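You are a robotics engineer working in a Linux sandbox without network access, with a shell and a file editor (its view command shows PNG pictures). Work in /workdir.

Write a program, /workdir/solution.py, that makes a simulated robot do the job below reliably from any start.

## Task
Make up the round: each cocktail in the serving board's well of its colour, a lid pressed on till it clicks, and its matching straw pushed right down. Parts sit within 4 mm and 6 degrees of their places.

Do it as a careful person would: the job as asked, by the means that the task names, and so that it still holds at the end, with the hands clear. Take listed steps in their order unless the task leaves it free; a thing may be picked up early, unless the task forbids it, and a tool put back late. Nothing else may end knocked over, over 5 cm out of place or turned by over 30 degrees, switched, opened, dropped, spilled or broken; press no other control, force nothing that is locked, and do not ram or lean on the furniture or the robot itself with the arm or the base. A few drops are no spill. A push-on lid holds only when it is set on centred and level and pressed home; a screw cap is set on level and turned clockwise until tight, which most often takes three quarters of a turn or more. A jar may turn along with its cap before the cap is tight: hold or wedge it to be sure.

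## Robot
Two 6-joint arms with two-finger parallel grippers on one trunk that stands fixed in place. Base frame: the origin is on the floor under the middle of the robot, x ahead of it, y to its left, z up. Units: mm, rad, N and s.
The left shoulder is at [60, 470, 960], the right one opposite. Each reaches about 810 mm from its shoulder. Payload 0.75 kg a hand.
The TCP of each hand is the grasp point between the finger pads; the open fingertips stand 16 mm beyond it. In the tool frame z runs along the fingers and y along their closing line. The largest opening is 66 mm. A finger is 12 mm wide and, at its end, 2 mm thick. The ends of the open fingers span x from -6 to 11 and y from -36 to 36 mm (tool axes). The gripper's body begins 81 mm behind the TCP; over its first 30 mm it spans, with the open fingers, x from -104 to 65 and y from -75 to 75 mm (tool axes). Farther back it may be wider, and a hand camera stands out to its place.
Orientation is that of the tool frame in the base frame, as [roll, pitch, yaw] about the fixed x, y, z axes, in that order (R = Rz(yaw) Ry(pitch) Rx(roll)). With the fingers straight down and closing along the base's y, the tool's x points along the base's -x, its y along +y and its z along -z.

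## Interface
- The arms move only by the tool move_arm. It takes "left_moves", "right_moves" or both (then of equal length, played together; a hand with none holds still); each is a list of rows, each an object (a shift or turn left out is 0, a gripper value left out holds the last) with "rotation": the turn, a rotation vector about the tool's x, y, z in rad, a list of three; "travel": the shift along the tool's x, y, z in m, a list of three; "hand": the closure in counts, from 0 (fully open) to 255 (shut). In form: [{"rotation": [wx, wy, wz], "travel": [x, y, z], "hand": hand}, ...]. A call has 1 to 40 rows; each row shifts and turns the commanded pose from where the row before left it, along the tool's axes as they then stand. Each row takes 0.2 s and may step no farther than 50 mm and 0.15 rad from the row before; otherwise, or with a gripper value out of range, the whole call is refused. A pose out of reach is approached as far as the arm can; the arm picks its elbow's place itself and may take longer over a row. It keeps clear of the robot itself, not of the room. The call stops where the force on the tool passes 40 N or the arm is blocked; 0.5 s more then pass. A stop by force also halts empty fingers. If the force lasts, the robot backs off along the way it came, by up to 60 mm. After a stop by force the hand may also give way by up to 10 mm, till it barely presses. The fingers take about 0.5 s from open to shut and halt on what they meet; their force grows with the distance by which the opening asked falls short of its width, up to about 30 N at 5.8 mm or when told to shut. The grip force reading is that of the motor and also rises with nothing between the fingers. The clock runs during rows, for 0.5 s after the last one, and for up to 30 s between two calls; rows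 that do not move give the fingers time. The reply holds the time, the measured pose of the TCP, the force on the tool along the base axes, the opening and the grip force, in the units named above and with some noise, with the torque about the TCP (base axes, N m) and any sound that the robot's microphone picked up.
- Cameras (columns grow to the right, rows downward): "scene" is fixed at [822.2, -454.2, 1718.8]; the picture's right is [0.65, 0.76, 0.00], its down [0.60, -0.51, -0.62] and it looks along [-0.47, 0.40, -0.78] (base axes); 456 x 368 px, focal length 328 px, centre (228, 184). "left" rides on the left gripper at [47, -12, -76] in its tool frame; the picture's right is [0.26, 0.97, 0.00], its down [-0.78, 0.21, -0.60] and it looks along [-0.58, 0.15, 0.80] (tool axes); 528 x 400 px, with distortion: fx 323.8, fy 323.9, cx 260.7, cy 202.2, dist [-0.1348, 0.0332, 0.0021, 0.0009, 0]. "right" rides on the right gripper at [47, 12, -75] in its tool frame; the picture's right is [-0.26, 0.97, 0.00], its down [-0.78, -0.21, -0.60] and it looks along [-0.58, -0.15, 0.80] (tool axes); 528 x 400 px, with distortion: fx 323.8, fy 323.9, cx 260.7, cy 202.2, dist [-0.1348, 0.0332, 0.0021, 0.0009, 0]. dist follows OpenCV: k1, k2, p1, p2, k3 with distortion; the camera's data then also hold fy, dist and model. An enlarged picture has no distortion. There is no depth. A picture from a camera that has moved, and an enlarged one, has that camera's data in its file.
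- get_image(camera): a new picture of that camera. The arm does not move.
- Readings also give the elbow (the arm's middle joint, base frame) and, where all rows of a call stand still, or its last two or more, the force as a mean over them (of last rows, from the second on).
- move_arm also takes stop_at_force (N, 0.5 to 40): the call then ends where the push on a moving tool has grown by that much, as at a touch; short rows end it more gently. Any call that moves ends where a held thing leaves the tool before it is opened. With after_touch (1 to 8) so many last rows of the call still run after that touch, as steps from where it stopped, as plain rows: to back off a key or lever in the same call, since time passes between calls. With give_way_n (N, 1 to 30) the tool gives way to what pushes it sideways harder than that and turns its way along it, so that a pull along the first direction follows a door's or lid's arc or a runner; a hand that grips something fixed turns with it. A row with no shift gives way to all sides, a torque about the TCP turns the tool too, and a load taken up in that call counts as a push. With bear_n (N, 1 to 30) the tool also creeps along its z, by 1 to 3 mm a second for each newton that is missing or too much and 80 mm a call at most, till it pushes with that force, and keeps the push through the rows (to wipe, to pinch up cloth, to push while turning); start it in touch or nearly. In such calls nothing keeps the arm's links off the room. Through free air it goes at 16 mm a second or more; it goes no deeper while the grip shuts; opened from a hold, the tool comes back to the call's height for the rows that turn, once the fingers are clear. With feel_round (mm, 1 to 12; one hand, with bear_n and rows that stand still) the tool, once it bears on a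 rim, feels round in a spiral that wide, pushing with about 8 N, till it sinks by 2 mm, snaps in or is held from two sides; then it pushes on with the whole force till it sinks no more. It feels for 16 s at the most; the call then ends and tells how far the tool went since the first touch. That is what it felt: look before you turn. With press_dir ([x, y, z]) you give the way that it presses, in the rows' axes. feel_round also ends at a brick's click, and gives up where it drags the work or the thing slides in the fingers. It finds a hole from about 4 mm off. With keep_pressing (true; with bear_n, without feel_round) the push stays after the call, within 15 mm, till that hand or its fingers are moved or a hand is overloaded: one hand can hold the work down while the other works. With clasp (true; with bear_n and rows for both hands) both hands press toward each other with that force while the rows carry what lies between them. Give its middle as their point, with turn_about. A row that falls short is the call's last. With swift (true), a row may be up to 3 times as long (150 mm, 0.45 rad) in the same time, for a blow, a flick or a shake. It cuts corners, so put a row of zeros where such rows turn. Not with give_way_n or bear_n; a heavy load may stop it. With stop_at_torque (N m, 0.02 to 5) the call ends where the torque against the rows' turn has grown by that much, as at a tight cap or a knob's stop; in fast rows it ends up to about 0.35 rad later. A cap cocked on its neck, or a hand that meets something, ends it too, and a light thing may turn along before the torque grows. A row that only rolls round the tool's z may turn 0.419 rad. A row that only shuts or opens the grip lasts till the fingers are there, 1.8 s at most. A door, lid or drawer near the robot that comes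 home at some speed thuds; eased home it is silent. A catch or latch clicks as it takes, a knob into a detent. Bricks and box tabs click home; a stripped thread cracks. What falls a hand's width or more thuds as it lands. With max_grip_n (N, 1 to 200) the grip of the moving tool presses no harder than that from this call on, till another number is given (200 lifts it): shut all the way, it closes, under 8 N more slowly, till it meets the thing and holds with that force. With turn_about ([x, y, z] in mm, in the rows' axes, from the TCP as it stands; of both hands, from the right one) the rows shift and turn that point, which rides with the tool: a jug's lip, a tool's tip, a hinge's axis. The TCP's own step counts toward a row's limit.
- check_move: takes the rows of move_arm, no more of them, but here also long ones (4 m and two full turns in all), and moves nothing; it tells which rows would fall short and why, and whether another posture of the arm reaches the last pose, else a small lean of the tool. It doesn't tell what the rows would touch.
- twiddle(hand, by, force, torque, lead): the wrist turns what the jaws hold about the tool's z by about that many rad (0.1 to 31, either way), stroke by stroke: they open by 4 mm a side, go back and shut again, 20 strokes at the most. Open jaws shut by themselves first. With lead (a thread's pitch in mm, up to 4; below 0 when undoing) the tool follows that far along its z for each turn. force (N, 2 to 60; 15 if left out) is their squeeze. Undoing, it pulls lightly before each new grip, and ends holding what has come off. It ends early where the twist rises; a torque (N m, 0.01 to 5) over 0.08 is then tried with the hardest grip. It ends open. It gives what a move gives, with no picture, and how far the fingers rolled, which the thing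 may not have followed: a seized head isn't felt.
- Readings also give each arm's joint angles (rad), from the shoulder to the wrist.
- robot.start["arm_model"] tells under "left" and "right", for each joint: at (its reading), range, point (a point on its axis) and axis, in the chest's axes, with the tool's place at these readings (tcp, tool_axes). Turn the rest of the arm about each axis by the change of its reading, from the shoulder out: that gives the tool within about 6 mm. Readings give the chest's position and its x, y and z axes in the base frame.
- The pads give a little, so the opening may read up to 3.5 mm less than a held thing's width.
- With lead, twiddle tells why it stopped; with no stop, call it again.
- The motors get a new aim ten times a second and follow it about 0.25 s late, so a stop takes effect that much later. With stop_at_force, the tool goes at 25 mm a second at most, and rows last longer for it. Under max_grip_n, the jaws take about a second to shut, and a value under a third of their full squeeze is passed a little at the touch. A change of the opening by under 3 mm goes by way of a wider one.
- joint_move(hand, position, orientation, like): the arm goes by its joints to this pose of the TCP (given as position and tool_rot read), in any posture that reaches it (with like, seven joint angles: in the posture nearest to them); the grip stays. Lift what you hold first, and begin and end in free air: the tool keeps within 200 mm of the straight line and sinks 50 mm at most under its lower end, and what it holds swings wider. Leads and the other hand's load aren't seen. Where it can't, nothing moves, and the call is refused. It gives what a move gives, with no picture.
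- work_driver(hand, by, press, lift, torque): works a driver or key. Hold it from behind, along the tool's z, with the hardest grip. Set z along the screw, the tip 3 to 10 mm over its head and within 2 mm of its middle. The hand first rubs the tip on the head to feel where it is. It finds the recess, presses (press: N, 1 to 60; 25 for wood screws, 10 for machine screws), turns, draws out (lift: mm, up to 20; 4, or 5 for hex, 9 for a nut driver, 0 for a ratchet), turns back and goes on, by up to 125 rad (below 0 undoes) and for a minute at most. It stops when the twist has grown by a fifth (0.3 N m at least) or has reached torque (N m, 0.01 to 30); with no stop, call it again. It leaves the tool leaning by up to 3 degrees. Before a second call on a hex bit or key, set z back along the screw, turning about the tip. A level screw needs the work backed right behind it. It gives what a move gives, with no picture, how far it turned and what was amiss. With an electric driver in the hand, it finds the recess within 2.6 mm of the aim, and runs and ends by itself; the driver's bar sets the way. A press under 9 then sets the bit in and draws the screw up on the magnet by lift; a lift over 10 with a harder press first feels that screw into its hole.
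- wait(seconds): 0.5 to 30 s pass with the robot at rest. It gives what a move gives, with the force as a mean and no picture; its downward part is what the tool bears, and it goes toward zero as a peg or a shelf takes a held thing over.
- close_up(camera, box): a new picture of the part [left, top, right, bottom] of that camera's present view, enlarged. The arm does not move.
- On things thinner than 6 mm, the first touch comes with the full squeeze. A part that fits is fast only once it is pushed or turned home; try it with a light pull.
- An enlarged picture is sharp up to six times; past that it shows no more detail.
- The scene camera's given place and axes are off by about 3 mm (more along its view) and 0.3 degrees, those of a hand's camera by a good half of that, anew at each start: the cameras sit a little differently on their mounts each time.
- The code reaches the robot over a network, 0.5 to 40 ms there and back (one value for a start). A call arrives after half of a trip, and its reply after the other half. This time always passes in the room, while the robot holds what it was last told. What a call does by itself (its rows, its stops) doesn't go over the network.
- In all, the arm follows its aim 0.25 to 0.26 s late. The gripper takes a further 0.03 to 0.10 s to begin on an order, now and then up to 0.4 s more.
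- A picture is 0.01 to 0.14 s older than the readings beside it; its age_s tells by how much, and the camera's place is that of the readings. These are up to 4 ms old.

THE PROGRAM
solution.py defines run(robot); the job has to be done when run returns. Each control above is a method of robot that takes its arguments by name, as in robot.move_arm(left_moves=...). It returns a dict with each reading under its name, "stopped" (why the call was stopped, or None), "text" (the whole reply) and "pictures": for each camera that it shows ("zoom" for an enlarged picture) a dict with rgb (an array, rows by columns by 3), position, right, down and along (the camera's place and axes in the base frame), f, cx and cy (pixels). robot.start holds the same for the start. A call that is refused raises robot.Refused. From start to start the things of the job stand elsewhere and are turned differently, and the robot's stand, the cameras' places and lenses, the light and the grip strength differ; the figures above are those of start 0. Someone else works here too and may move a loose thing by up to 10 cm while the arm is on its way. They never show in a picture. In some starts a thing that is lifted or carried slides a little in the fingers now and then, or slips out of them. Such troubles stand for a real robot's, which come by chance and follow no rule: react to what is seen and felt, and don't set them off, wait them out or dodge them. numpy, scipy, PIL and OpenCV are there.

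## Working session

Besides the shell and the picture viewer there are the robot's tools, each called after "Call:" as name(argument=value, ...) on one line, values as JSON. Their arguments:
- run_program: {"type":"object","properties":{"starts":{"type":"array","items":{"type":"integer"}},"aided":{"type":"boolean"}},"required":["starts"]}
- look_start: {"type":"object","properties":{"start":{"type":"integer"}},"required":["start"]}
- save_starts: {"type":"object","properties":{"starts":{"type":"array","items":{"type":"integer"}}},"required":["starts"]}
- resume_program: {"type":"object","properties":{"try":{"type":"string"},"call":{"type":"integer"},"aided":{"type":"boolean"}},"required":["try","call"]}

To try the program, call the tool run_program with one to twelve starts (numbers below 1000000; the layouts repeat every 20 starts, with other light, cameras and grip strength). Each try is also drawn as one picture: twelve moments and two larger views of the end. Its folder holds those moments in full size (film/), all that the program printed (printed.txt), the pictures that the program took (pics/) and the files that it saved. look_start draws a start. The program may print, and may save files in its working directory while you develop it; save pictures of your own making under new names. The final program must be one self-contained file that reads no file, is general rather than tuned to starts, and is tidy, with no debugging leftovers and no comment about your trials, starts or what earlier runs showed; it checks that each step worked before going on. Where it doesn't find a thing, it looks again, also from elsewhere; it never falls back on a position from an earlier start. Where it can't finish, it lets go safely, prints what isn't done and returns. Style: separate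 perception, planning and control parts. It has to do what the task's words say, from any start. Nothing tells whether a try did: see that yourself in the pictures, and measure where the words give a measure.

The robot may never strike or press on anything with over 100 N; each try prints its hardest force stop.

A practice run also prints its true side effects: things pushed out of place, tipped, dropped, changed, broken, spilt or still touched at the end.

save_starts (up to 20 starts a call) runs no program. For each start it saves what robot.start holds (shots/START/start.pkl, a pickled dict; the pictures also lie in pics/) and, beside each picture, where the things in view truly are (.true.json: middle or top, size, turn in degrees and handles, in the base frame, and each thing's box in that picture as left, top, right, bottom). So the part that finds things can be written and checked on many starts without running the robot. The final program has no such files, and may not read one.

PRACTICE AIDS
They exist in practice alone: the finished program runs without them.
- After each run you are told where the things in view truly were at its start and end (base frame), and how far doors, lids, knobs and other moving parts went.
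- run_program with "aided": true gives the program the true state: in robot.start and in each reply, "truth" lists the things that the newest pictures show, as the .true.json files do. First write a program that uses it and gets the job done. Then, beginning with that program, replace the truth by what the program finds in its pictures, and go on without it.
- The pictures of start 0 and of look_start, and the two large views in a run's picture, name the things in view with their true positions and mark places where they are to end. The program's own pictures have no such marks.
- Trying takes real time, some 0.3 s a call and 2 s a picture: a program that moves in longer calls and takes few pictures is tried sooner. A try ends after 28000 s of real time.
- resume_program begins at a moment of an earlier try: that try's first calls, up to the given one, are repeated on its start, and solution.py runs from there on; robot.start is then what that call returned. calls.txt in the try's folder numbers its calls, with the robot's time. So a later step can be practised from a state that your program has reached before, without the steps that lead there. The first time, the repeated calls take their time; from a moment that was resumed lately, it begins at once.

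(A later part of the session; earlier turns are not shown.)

```bash
cd /workdir; wc -l src/*.py dev/*.py; cat dev/mk.sh dev/build.sh; ls runs | tail -8
```

```text
   183 src/a_head.py
   558 src/b_vision.py
   140 src/c_hand.py
   237 src/d_find.py
   279 src/f_plan.py
   109 src/g_control.py
   274 src/h_job.py
    16 dev/cal.py
    28 dev/cal2.py
    65 dev/debug.py
    46 dev/explib.py
    38 dev/fing.py
    13 dev/j.py
    15 dev/j2.py
     8 dev/j3.py
    29 dev/kin.py
    14 dev/m.py
     9 dev/mont.py
    32 dev/p1.py
    25 dev/p2.py
    82 dev/p3.py
    65 dev/p3base.py
    23 dev/p4.py
    26 dev/pl.py
    28 dev/probe1.py
    17 dev/reach.py
    22 dev/rect.py
    62 dev/shape.py
  1780 dev/sol.py
    16 dev/sv.py
     8 dev/t.py
    35 dev/util.py
  4282 total
#!/bin/bash
cd /workdir; dev/build.sh; cat dev/sol.py dev/debug.py > solution.py; cd /tmp; python -c "import sys;sys.path.insert(0,'/workdir');import solution"; date
#!/bin/bash
cd /workdir; cat src/[a-z]_*.py > dev/sol.py
006_start0
006_start3
007_start0
008_start0
009_start0
010_start0
011_start0
011_start1
```

```bash
cd /workdir; cat src/a_head.py src/b_vision.py
```

```text
"""Make up a round of cocktails: cups into their wells, lids pressed on, straws pushed down.

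The file has four parts: geometry, perception, planning and control; the job at the end
ties them together. Lengths are in mm, angles in rad, all in the base frame.
"""
import itertools
import math
from dataclasses import dataclass, replace

import cv2
import numpy as np
from scipy.linalg import block_diag
from scipy.spatial.distance import cdist
from scipy.spatial.transform import Rotation

# ======================================================================================
# Geometry
# ======================================================================================

UP = np.array([0.0, 0.0, 1.0])
DEG = math.pi / 180
SIDES = ("left", "right")

TABLE_Z = 850.0
BOARD_SIZE = (344.0, 100.0, 28.0)
WELL_PITCH, WELL_OFFSET, WELL_RADIUS, WELL_FLOOR = 86.1, 11.2, 25.5, 6.0
LABEL_SIZE, LABEL_OFFSET, LABEL_RISE = (64.3, 22.3), -33.8, 0.6
CUP_HEIGHT, CUP_RIM_RADIUS, CUP_FOOT_RADIUS = 78.0, 30.4, 22.5
DRINK_FLOOR, DRINK_LEVEL, DRINK_RADII = 2.5, 58.5, (21.3, 26.8)
LID_RADIUS, LID_SKIRT, LID_HEIGHT, SPOUT_RADIUS, SPOUT_MOUTH = 34.0, 9.1, 24.3, 9.15, 6.4
STRAW_LENGTH, STRAW_RADIUS = 140.0, 4.0
LID_HOME, STRAW_HOME = 72.3, 4.0  # heights of their feet above the cup's foot
STAND_SIZE, STAND_PITCH, STAND_FLOOR = (144.0, 44.0, 40.0), 34.0, 6.0

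FULL_GAP = 66.0
# Corners of the open finger on the tool's +y side, from its back over the tip to its front.
FINGER_CORNERS = ((14.7, 46.1, -14.0), (8.15, 33.4, 17.2), (-1.75, 33.0, 16.0), (-17.45, 37.15, -30.0))
# Cuts across a finger: z, the least and the greatest x, and its thickness.
FINGER_SLICES = ((14, -3, 9, 3), (10, -4, 10, 5), (4, -6, 11, 8), (-3, -8, 13, 11), (-12, -12, 15, 15),
                 (-24, -16, 18, 21), (-39, -20, 21, 26), (-57, -26, 26, 28))


def unit(v):
    v = np.asarray(v, float)
    return v / np.maximum(np.linalg.norm(v, axis=-1, keepdims=True), 1e-12)


def norm(v):
    return float(np.linalg.norm(v))


def rotation(vector):
    return cv2.Rodrigues(np.asarray(vector, float))[0]


def rotation_vector(matrix):
    return Rotation.from_matrix(matrix).as_rotvec()


def turn_between(a, b):
    """The rotation vector of the shortest turn that takes direction a to direction b."""
    cross = np.cross(unit(a), unit(b))
    return unit(cross) * math.atan2(norm(cross), float(unit(a) @ unit(b)))


def heading(angle):
    return np.array([math.cos(angle), math.sin(angle), 0.0])


def bearing(v):
    return math.atan2(v[1], v[0])


def flat(v):
    return np.asarray(v, float) * [1, 1, 0]


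class Pose:
    """A rigid placement: where a frame's origin is and how its axes lie."""

    def __init__(self, pos, rot=None):
        self.pos = np.array(pos, float)
        self.rot = np.eye(3) if rot is None else np.array(rot, float)

    def __matmul__(self, other):
        return Pose(self.apply(other.pos), self.rot @ other.rot)

    def apply(self, points):
        return np.asarray(points, float) @ self.rot.T + self.pos

    def local(self, points):
        return (np.asarray(points, float) - self.pos) @ self.rot

    def inverse(self):
        return Pose(-self.rot.T @ self.pos, self.rot.T)

    def moved(self, shift=(0, 0, 0), turn=(0, 0, 0), about=None):
        """This pose turned about a point (its own origin by default), then shifted."""
        about = self.pos if about is None else np.asarray(about, float)
        spin = rotation(turn)
        return Pose(about + spin @ (self.pos - about) + shift, spin @ self.rot)

    def step_to(self, other):
        """The shift and the turn, as six numbers, that take this pose to the other."""
        return np.r_[other.pos - self.pos, rotation_vector(other.rot @ self.rot.T)]

    @property
    def axis(self):
        return self.rot[:, 2]

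    @property
    def lean(self):
        return math.acos(min(1.0, max(-1.0, self.rot[2, 2])))

    def toward(self, other, share):
        step = self.step_to(other) * share
        return self.moved(step[:3], step[3:])


def skew(v):
    return np.cross(np.eye(3), v)


def hand_axes(azimuth, tilt):
    """Tool axes whose fingers point down, raised by the tilt toward the azimuth, and close level."""
    return rotation(UP * azimuth) @ rotation([0, math.pi - tilt, 0])


def azimuth_of(tool):
    return bearing(np.cross(tool.rot[:, 1], UP))


def first(option):
    return option[0]


class Linkage:
    """The geometry of an arm: waist, shoulder, elbow, and a wrist that rolls, bends and rolls."""

    AXES = np.eye(3)[[2, 1, 1, 2, 1, 2]]

    def __init__(self, start, side):
        model = start["arm_model"][side]
        shoulder, elbow, wrist = np.array(model["point"])[[1, 3, 5]]
        chest = Pose(start["chest position"], Rotation.from_matrix(np.transpose(start["chest axes"])).as_matrix())
        self.base = chest @ Pose(shoulder)
        self.upper, self.fore, self.hand = norm(elbow - shoulder), norm(wrist - elbow), norm(model["tcp"] - wrist)
        self.limits = np.delete(model["range"], 2, 0)
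        crank = turn_between(UP, elbow - shoulder) @ model["axis"][1] - model["at"][1]
        self.limits[1:3] += [[crank], [-crank]]

    def frames(self, joints):
        """The frame at the far end of each joint's link; the last is the tool's."""
        frames = [self.base]
        for axis, angle, length in zip(self.AXES, joints, (0, self.upper, self.fore, 0, self.hand, 0)):
            turn = rotation(axis * angle)
            frames.append(frames[-1] @ Pose(turn[:, 2] * length, turn))
        return frames[1:]

    def tool(self, joints):
        return self.frames(joints)[-1]

    def jacobian(self, joints):
        frames = self.frames(joints)
        axes = np.array([frame.rot @ axis for frame, axis in zip(frames, self.AXES)])
        pivots = np.array([frame.pos for frame in [self.base] + frames[:-1]])
        return np.hstack([np.cross(axes, frames[-1].pos - pivots), axes]).T

    def spare_reach(self, pose):
        return self.upper + self.fore - norm(pose.pos - self.hand * pose.axis - self.base.pos)

    def joints(self, pose):
        """The joint angles for a tool pose, with the elbow up and the wrist bent forward."""
        local = self.base.inverse() @ pose
        wrist = local.pos - self.hand * local.axis
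        elbow = math.acos(np.clip((wrist @ wrist - self.upper ** 2 - self.fore ** 2)
                                  / (2 * self.upper * self.fore), -1, 1))
        shoulder = (math.atan2(norm(wrist[:2]), wrist[2])
                    - math.atan2(self.fore * math.sin(elbow), self.upper + self.fore * math.cos(elbow)))
        rest = (rotation(UP * bearing(wrist)) @ rotation([0, shoulder + elbow, 0])).T @ local.rot
        return np.array([bearing(wrist), shoulder, elbow, bearing(rest[:, 2]),
                         math.acos(np.clip(rest[2, 2], -1, 1)), math.atan2(rest[2, 1], -rest[2, 0])])

# ======================================================================================
# Perception: pictures, shapes and the fitting of one to the other
# ======================================================================================

# Lab chroma (a, b) of the four drinks, their labels and straws, and of the wood.
CHROMA = {"purple": (30.0, -36.0), "red": (42.0, 20.0), "yellow": (4.0, 48.0), "teal": (-28.0, -2.0)}
WOOD = (10.0, 24.0)
COLOURS = tuple(CHROMA)


def slack(shift=0.0, rise=None, lean=0.0, spin=None):
    """A pose's covariance from the spreads of its level shift, height, lean and turn about the vertical."""
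    rise, spin = shift if rise is None else rise, lean if spin is None else spin
    return np.diag(np.maximum([shift, shift, rise, lean, lean, spin], [1e-3] * 3 + [1e-5] * 3) ** 2)


class Mount:
    """Anything whose pose a fit may adjust. It may ride on another; it turns about its pivot."""

    def __init__(self, pose, pivot=(0, 0, 0)):
        self.carrier = None
        self.seat = pose
        self.pivot = np.array(pivot, float)
        self.looseness = self.doubt = slack()

    @property
    def pose(self):
        return self.placed(self.seat)

    @pose.setter
    def pose(self, pose):
        self.seat = self.carrier.pose.inverse() @ pose if self.carrier else pose

    @property
    def middle(self):
        return self.pose.apply(self.pivot)

    def placed(self, seat):
        return self.carrier.pose @ seat if self.carrier else seat

    def put(self, pose, carrier, looseness):
        """Gives it a pose, a carrier (or None) to move with from now on, and that pose's covariance."""
        self.carrier = carrier
        self.pose = pose
        self.looseness = self.doubt = looseness

    def learn(self, doubt):
        """Takes over the doubt that a fit has left; some of the looseness always remains."""
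        self.doubt = doubt + 0.05 * self.looseness

    def rides_on(self, mount):
        return mount is self or (self.carrier is not None and self.carrier.rides_on(mount))


class View:
    """A picture whose camera rides on a mount (a hand, or the scene camera's bracket)."""

    def __init__(self, picture, mount, read_pose):
        axes = np.column_stack([picture[k] for k in ("right", "down", "along")])
        camera = Pose(picture["position"], Rotation.from_matrix(axes).as_matrix())
        self.mount = mount
        self.offset = read_pose.inverse() @ camera
        self.focal = np.array([picture["f"], picture.get("fy", picture["f"])], float)
        self.centre = np.array([picture["cx"], picture["cy"]], float)
        self.dist = picture.get("dist")
        self.rgb = np.ascontiguousarray(picture["rgb"])
        self.size = np.array(self.rgb.shape[1::-1], float)
        self.lab = cv2.cvtColor(self.rgb.astype(np.float32) / 255, cv2.COLOR_RGB2LAB)
        self.screen = np.full(self.rgb.shape[:2], np.inf, np.float32)
        self._slopes = {}
        self._tints = {}

    @property
    def camera(self):
        return self.mount.pose @ self.offset

    def project(self, points):
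        """Pixels of base-frame points; those behind or far beside the camera land far outside."""
        local = self.camera.local(points)
        plane = local[..., :2] / np.maximum(local[..., 2:], 1e-3)
        wild = (np.abs(plane).max(-1) > 1.6) | (local[..., 2] < 15)
        plane = np.where(wild[..., None], 1.6, plane)
        if self.dist is not None:
            k1, k2, p1, p2, k3 = self.dist
            x, y = plane[..., 0], plane[..., 1]
            r2 = x * x + y * y
            gain = 1 + r2 * (k1 + r2 * (k2 + r2 * k3))
            plane = np.stack([x * gain + 2 * p1 * x * y + p2 * (r2 + 2 * x * x),
                              y * gain + p1 * (r2 + 2 * y * y) + 2 * p2 * x * y], -1)
        return np.where(wild[..., None], -1e4, plane * self.focal + self.centre)

    def shows(self, pixels, margin=2.0):
        return np.all((pixels > margin) & (pixels < self.size - margin), -1)

    def cover(self, balls):
        """Notes how far away balls (x, y, z, radius) of the arms are, where they are in the picture."""
        balls = balls[np.argsort(-self.camera.local(balls[:, :3])[:, 2])]
        local, depth = self.camera.local(balls[:, :3]), np.full_like(self.screen, np.inf)
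        turn = np.linspace(0, 2 * math.pi, 16, endpoint=False)[:, None]
        for ball, centre in zip(balls, local):
            if centre[2] > 15 and norm(centre) > 1.2 * ball[3]:
                across = unit(np.cross(centre, [0, 1, 0]))
                circle = np.cos(turn) * across + np.sin(turn) * np.cross(unit(centre), across)
                outline = self.project(self.camera.apply(centre + ball[3] * circle))
                outline = outline[outline[:, 0] > -1e4]
                if len(outline) > 2:
                    cv2.fillConvexPoly(depth, outline.round().astype(np.int32), centre[2] - ball[3])
        self.screen = np.minimum(self.screen, depth)

    def screened(self, points):
        """Which points are hidden behind an arm."""
        column, row = np.clip(self.project(points), 0, self.size - 1).astype(int).reshape(-1, 2).T
        return self.camera.local(points)[..., 2].ravel() > self.screen[row, column]

    def scale(self, point):
        """Pixels per millimetre at a point."""
        return self.focal[0] / np.maximum(self.camera.local(point)[..., 2], 15.0)

    def sample(self, image, pixels):
        """Bilinear samples of an image of this view, for pixels of shape (n, m, 2)."""
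        return cv2.remap(image, (pixels - 0.5).astype(np.float32), None, cv2.INTER_LINEAR,
                         borderMode=cv2.BORDER_CONSTANT)

    def slopes(self, blur):
        """The picture's Lab gradients across and down, as the height of a sharp step."""
        if blur not in self._slopes:
            soft = cv2.GaussianBlur(self.lab, (0, 0), blur)
            gain = 2.5 * math.hypot(blur, 0.9) / 8
            self._slopes[blur] = [cv2.Sobel(soft, -1, *d, scale=gain) for d in ((1, 0), (0, 1))]
        return self._slopes[blur]

    def tint(self, colour):
        """How surely each pixel has one of the drinks' colours, or that of wood: 0 to 1."""
        if colour not in self._tints:
            soft = cv2.GaussianBlur(self.lab, (0, 0), 0.7)
            light, chroma = soft[..., 0], soft[..., 1] + 1j * soft[..., 2]
            wanted = complex(*CHROMA.get(colour, WOOD))
            off = np.abs(np.angle(chroma / wanted)) / DEG
            vivid = np.abs(chroma) / (light + 16)
            wide, least = {"purple": (24, 0.30), "red": (24, 0.30), "teal": (45, 0.13),
                           "yellow": (12, 0.33), "wood": (16, 0.24)}[colour]
            sure = np.clip((wide - off) / 6 + 0.5, 0, 1) * np.clip((vivid / least - 1) * 3 + 0.5, 0, 1)
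            self._tints[colour] = (sure * (light > 7)).astype(np.float32)
        return self._tints[colour]


class Edges:
    """Sample points along a shape's edges.

    contrast: the change of Lab colour expected on crossing toward `inward` (zeros: any change);
    band: half the width of a line that has an edge on either side (0: a single edge).
    """

    FIELDS = ("points", "along", "inward", "contrast", "band")

    def __init__(self, points, along, inward, contrast=(0, 0, 0), band=0.0):
        self.points = np.asarray(points, float)
        self.along, self.inward, self.contrast = (
            np.broadcast_to(np.asarray(v, float), self.points.shape) for v in (along, inward, contrast))
        self.band = np.broadcast_to(np.asarray(band, float), len(self.points))

    def __len__(self):
        return len(self.points)

    def pick(self, keep):
        return Edges(*(getattr(self, f)[keep] for f in self.FIELDS))

    def placed(self, pose):
        return Edges(pose.apply(self.points), self.along @ pose.rot.T, self.inward @ pose.rot.T,
                     self.contrast, self.band)

    @classmethod
    def join(cls, parts):
        return cls(*(np.concatenate([getattr(p, f) for p in parts]) for f in cls.FIELDS))


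def toward(chroma, background=(0.0, 0.0)):
    return unit([0.0, chroma[0] - background[0], chroma[1] - background[1]])
< truncated lines 362-444 >
...ror

    def hides(self, points, eye, margin):
        points, eye = self.pose.local(points), self.pose.local(eye)
        hidden = box_hides(points, eye, self.block) if self.block else np.zeros(len(points), bool)
        for radii, heights in self.cones:
            hidden |= cone_hides(points, eye, np.add(radii, margin), np.add(heights, (-margin, margin)))
        return hidden

    @property
    def height(self):
        return self.block[2] if self.block else max(heights[1] for _, heights in self.cones + self.clear)

    @property
    def balls(self):
        """Balls that fill a round thing, in its own frame."""
        rims = [(ring(radius - 4, z, 1 if radius < 5 else 12).points)
                for radii, heights in self.cones + self.clear
                for z in np.linspace(heights[0] + 4, heights[1] - 4, 1 + int(np.ptp(heights) / 10))
                for radius in [np.interp(z, heights, radii)]]
        return np.column_stack([np.vstack(rims), np.full(sum(map(len, rims)), 4.0)])

    def distance(self, points):
        """How far points are from the thing's bulk; negative inside it."""
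        points = self.pose.local(points)
        beyond = [np.abs(points - UP * self.block[2] / 2) - np.divide(self.block, 2)] if self.block else []
        for radii, heights in self.cones + self.clear:
            beyond.append(np.column_stack([
                np.hypot(points[:, 0], points[:, 1]) - np.interp(points[:, 2], heights, radii),
                np.maximum(heights[0] - points[:, 2], points[:, 2] - heights[1])]))
        return np.min([np.linalg.norm(np.maximum(b, 0), axis=1) + np.minimum(b.max(1), 0) for b in beyond], 0)


class Board(Thing):
    """The serving board: x runs along its row of wells, the labels lie on its -y side."""

    block = BOARD_SIZE
    SLOTS = (np.arange(4) - 1.5) * WELL_PITCH

    def __init__(self, pose, order=COLOURS):
        super().__init__(pose)
        self.arrange(order)

    def arrange(self, order):
        """Sets the colours of the wells, in their order along x."""
        self.order = tuple(order)
        top = BOARD_SIZE[2]
        parts = [rectangle((0, 0), BOARD_SIZE, top, 12.0, contrast=toward(WOOD))]
        for x, colour in zip(self.SLOTS, self.order):
            parts.append(rectangle((x, LABEL_OFFSET), LABEL_SIZE, top + LABEL_RISE, 6.0,
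                                   contrast=toward(CHROMA[colour], WOOD)))
            parts.append(ring(WELL_RADIUS, top, 24, (x, WELL_OFFSET)))
        self.edges = Edges.join(parts)

    def outline(self, eye):
        outer = np.abs(np.abs(self.edges.points[:, :2]) - np.array(BOARD_SIZE[:2]) / 2).min(1) < 0.1
        facing = ((eye - self.edges.points) * self.edges.inward).sum(1) < 0
        contrast = np.where((outer & facing)[:, None], [1.0, 0, 0], self.edges.contrast)
        return Edges(self.edges.points, self.edges.along, self.edges.inward, contrast)

    def well(self, colour):
        """The middle of a well's floor, in the board's frame."""
        return np.array([self.SLOTS[self.order.index(colour)], WELL_OFFSET, WELL_FLOOR])


class Stand(Thing):
    """The straws' stand: x runs along its row of holes."""

    block = STAND_SIZE
    SLOTS = (np.arange(4) - 1.5) * STAND_PITCH

    def outline(self, eye):
        top = rectangle((0, 0), STAND_SIZE, STAND_SIZE[2], 6.0, contrast=toward(WOOD))
        foot = rectangle((0, 0), STAND_SIZE, 0.0, 6.0, contrast=toward(WOOD))
        facing = ((eye - top.points) * top.inward).sum(1) < 0
        top.contrast = np.where(facing[:, None], 0.0, top.contrast)
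        foot.inward = np.broadcast_to(UP, foot.points.shape)
        return Edges.join([top, foot.pick(facing)])


class Cup(Thing):
    cones = (((CUP_FOOT_RADIUS - 1.5, DRINK_RADII[1]), (DRINK_FLOOR, DRINK_LEVEL)),)
    clear = (((CUP_FOOT_RADIUS, CUP_RIM_RADIUS), (0.0, CUP_HEIGHT)),)

    def outline(self, eye):
        look = {"contrast": toward(CHROMA[self.colour])}
        near = bearing(eye)
        foot = ring(DRINK_RADII[0], DRINK_FLOOR, 12, middle=near, spread=1.1, **look)
        foot.inward = foot.inward + UP
        return Edges.join([
            ring(CUP_RIM_RADIUS - 1, CUP_HEIGHT - 1, 72, band=1.15),
            ring(DRINK_RADII[1], DRINK_LEVEL, 16, middle=near + math.pi, spread=1.3, **look),
            flanks(eye, DRINK_RADII, (DRINK_FLOOR, DRINK_LEVEL), 14, **look), foot])


class Lid(Thing):
    cones = (((LID_RADIUS,) * 2, (0.0, LID_SKIRT)), ((SPOUT_RADIUS,) * 2, (LID_SKIRT, LID_HEIGHT)))

    def outline(self, eye):
        near = bearing(eye)
        return Edges.join([
            ring(LID_RADIUS, LID_SKIRT, 64),
            ring(LID_RADIUS, 0.0, 20, middle=near, spread=1.3),
            flanks(eye, (LID_RADIUS,) * 2, (1.0, LID_SKIRT - 1), 2),
            ring(SPOUT_RADIUS, LID_HEIGHT, 16),
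            ring(SPOUT_MOUTH, LID_HEIGHT, 16, contrast=(-1, 0, 0)),
            ring(SPOUT_RADIUS, LID_SKIRT, 8, middle=near, spread=1.3),
            flanks(eye, (SPOUT_RADIUS,) * 2, (LID_SKIRT + 1, LID_HEIGHT - 1), 4)])


class Straw(Thing):
    cones = (((STRAW_RADIUS,) * 2, (0.0, STRAW_LENGTH)),)

    def outline(self, eye):
        look = {"contrast": toward(CHROMA[self.colour])}
        near = bearing(eye)
        foot = ring(STRAW_RADIUS, 0.0, 7, middle=near + math.pi * (eye[2] < 0), spread=1.0, **look)
        top = ring(STRAW_RADIUS, STRAW_LENGTH, 7, middle=near + math.pi * (eye[2] > STRAW_LENGTH),
                   spread=1.0, **look)
        foot.inward, top.inward = np.broadcast_to(UP, (7, 3)), np.broadcast_to(-UP, (7, 3))
        return Edges.join([flanks(eye, (STRAW_RADIUS,) * 2, (2.0, STRAW_LENGTH - 2), 36, **look), foot, top])


class Fingers(Thing):
    """A hand's open fingers, in its tool frame."""

    def outline(self, eye):
        parts = []
        for flip in ((1, 1, 1), (1, -1, 1)):
            corners = np.multiply(FINGER_CORNERS, flip)
            inward = np.multiply(((-1, 0, 0), (0, 0, -1), (0, 1, 0)), flip)
            parts += [segment(*line, contrast=(-1, 0, 0)) for line in zip(corners, corners[1:], (20, 10, 24), inward)]
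        return Edges.join(parts)


class Sight:
    """The edges of one thing that one view should show, and their search in the picture."""

    def __init__(self, view, thing, blockers):
        self.view, self.thing = view, thing
        eye = view.camera.pos
        edges = thing.outline(thing.pose.local(eye)).placed(thing.pose)
        edges = edges.pick(view.shows(view.project(edges.points), 3))
        hidden = thing.hides(edges.points, eye, -0.5) | view.screened(edges.points)
        for other in blockers:
            if other is not thing and not hidden.all():
                hidden |= other.hides(edges.points, eye, 1.0)
        self.edges = edges.pick(~hidden)
        self.pixels = view.project(self.edges.points)
        self.tangent = unit(view.project(self.edges.points + 0.05 * self.edges.along) - self.pixels)
        normal = self.tangent[:, ::-1] * [1, -1]
        inward = view.project(self.edges.points + 0.05 * self.edges.inward) - self.pixels
        self.normal = normal * np.where((normal * inward).sum(1) < 0, -1, 1)[:, None]
        self.scale = view.scale(self.edges.points)
        self.band = self.edges.band * self.scale

    def strength(self, pixels, blur):
        """How strong an edge of the expected kind there is at pixels (samples, tries, 2)."""
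        across, down = self.view.slopes(blur)
        known = self.edges.contrast.any(1)[:, None]

        def step(at):
            gx, gy = self.view.sample(across, at), self.view.sample(down, at)
            change = gx * self.normal[:, None, :1] + gy * self.normal[:, None, 1:]
            along = gx * self.tangent[:, None, :1] + gy * self.tangent[:, None, 1:]
            weights = np.array([1.0, 0.6, 0.6])
            height = np.where(known, (change * self.edges.contrast[:, None]).sum(-1),
                              np.linalg.norm(change * weights, axis=-1))
            return np.maximum(height - 0.6 * np.linalg.norm(along * weights, axis=-1), 0)

        if not self.band.any():
            return step(pixels)
        apart = np.where(self.band > 0, np.maximum(self.band, 1.1 * blur + 0.3), 0)
        apart = (self.normal * apart[:, None])[:, None]
        return np.sqrt(step(pixels - apart) * step(pixels + apart))

    def measure(self, reach):
        """For each sample, how far along its normal the edge lies, and how clear that edge is."""
        blur = 0.8 if reach < 5 else 1.3
        reach = round(2 * reach) / 2
        offsets = np.arange(-reach - 0.5, reach + 0.6, 0.5)
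        line = self.pixels[:, None] + offsets[None, :, None] * self.normal[:, None]
        profile = sum(self.strength(line + k * self.tangent[:, None], blur) for k in (-1.2, 0, 1.2)) / 3
        before, at, after = profile[:, :-2], profile[:, 1:-1], profile[:, 2:]
        clarity = np.where((at > before) & (at >= after), at ** 2 / (at ** 2 + 3.0 ** 2), 0)
        best = (clarity * at ** 0.3 * np.exp(-0.5 * (offsets[1:-1] / (0.6 * reach)) ** 2)).argmax(1)
        index = np.arange(len(best)), best
        bend = np.minimum(before[index] - 2 * at[index] + after[index], -1e-6)
        between = np.clip(0.5 * (before[index] - after[index]) / bend, -1, 1)
        return offsets[1:-1][best] + 0.5 * between, clarity[index]

    def scan(self, radius):
        """Shifts in the picture within a radius, and how many samples each lays on an edge."""
        stride = 1.0 if radius <= 10 else 1.5 if radius <= 24 else 3.0
        line = np.arange(-(radius // stride), radius // stride + 1) * stride
        shifts = np.stack(np.meshgrid(line, line), -1).reshape(-1, 2)
        shifts = shifts[np.linalg.norm(shifts, axis=1) <= radius]
        strength = self.strength(self.pixels[:, None] + shifts[None], 1.3 if stride < 2 else 2.0)
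        nearness = 1 - 0.15 * (np.linalg.norm(shifts, axis=1) / radius) ** 2
        return shifts, (strength / (strength + 5.0)).sum(0) * nearness

    def measure_whole(self, reach):
        """Like measure, but with the outline shifted as one piece."""
        shifts, score = self.scan(reach)
        clarity = (score.max() - np.median(score)) / max(len(self.edges), 30)
        return self.normal @ shifts[score.argmax()], np.full(len(self.edges), 3 * clarity ** 2)

    def gradient(self, mount):
        """How the samples move along their normals as a mount shifts and turns."""
        sign = int(self.thing.rides_on(mount)) - int(self.view.mount.rides_on(mount))
        if not sign:
            return np.zeros((len(self.edges), 6))
        pull = np.column_stack([((self.view.project(self.edges.points + 0.01 * e) - self.pixels)
                                 * self.normal).sum(1) / 0.01 for e in np.eye(3)])
        return sign * np.hstack([pull, np.cross(self.edges.points - mount.middle, pull)])


class Fit:
    """Adjusts the poses of things and cameras until the things' edges lie on those pictured."""

    def __init__(self, views, things, free, blockers=()):
        self.views, self.things, self.free = list(views), list(things), dict(free)
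        self.blockers = self.things + [b for b in blockers if b not in self.things]
        self.prior = {mount: mount.seat for mount in self.free}
        self.doubt = dict(self.free)

    def sights(self, views=None, things=None):
        sights = [Sight(view, thing, self.blockers)
                  for view in views or self.views for thing in things or self.things]
        return [s for s in sights if len(s.edges)]

    def undo(self):
        for mount, seat in self.prior.items():
            mount.seat = seat

    def keep(self):
        for mount, doubt in self.doubt.items():
            mount.learn(doubt)

    def drift(self, mount):
        """How far the fit has shifted and turned a mount on its carrier."""
        before = mount.placed(self.prior[mount])
        return np.r_[mount.middle - before.apply(mount.pivot), before.step_to(mount.pose)[3:]]

    def refine(self, searches=(), reaches=(2.5, 1.8, 1.2, 0.8, 0.6)):
        """Seeks whole outlines within each of the searches, then single edges within each reach (mm)."""
        for search in searches:
            self.adjust(Sight.measure_whole, search)
        for reach in reaches:
            self.adjust(Sight.measure, reach)
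        return self

    def adjust(self, measure, reach):
        """One round of measuring the edges and of robust least squares."""
        mounts = list(self.free)
        stiffness = block_diag(*(np.linalg.inv(self.free[m]) for m in mounts))
        table = [np.zeros((0, len(stiffness) + 3))]
        for sight in self.sights():
            pixels = float(np.clip(reach * np.median(sight.scale), 2.0, 60.0))
            miss, clarity = measure(sight, pixels)
            weight = clarity / (0.7 ** 2 + (0.25 * sight.scale) ** 2)
            table.append(np.column_stack([*map(sight.gradient, mounts), miss, weight, np.full(len(miss), pixels)]))
        table = np.vstack(table)
        rows, (misses, weights, widths) = table[:, :-3], table[:, -3:].T
        drift = np.concatenate([self.drift(m) for m in mounts])
        step = np.zeros(len(stiffness))
        for share in (1.0, 0.5, 0.3, 0.3):
            trust = weights / (1 + ((misses - rows @ step) / (share * widths)) ** 2) ** 2
            doubt = np.linalg.inv((rows.T * trust) @ rows + stiffness)
            step = doubt @ ((rows.T * trust) @ misses - stiffness @ drift)
        for i, mount in enumerate(mounts):
            own = slice(6 * i, 6 * i + 6)
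            mount.pose = mount.pose.moved(step[own][:3], step[own][3:], mount.middle)
            self.doubt[mount] = doubt[own, own]

    def match(self, things=None, views=None):
        """The share of the expected edge samples that the pictures bear out, and their number."""
        found = [np.zeros(0)]
        for sight in self.sights(views, things):
            miss, clarity = sight.measure(3)
            found.append((np.abs(miss) < 1.0 + 0.2 * np.minimum(sight.scale, 5)) & (clarity > 0.3))
        found = np.concatenate(found)
        return (float(found.mean()) if len(found) else 0.0), len(found)

    def aim(self, view, radius, rolls):
        """Coarse search: swings the view's mount until the things are roughly in place."""
        start, camera, tries = view.mount.pose, view.camera, [(0.0, view.mount.pose)]
        for roll in rolls:
            rolled = view.mount.pose = start.moved(turn=camera.axis * roll, about=camera.pos)
            sights = self.sights([view])
            if sights:
                shifts, scores = zip(*(sight.scan(radius) for sight in sights))
                score = sum(scores) / max(sum(len(sight.edges) for sight in sights), 20)
                across, down = shifts[0][score.argmax()]
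                swing = view.camera.rot @ [down, -across, 0] / view.focal[0]
                tries.append((score.max(), rolled.moved(turn=swing, about=camera.pos)))
        view.mount.pose = max(tries, key=lambda t: t[0])[1]
        return self
```

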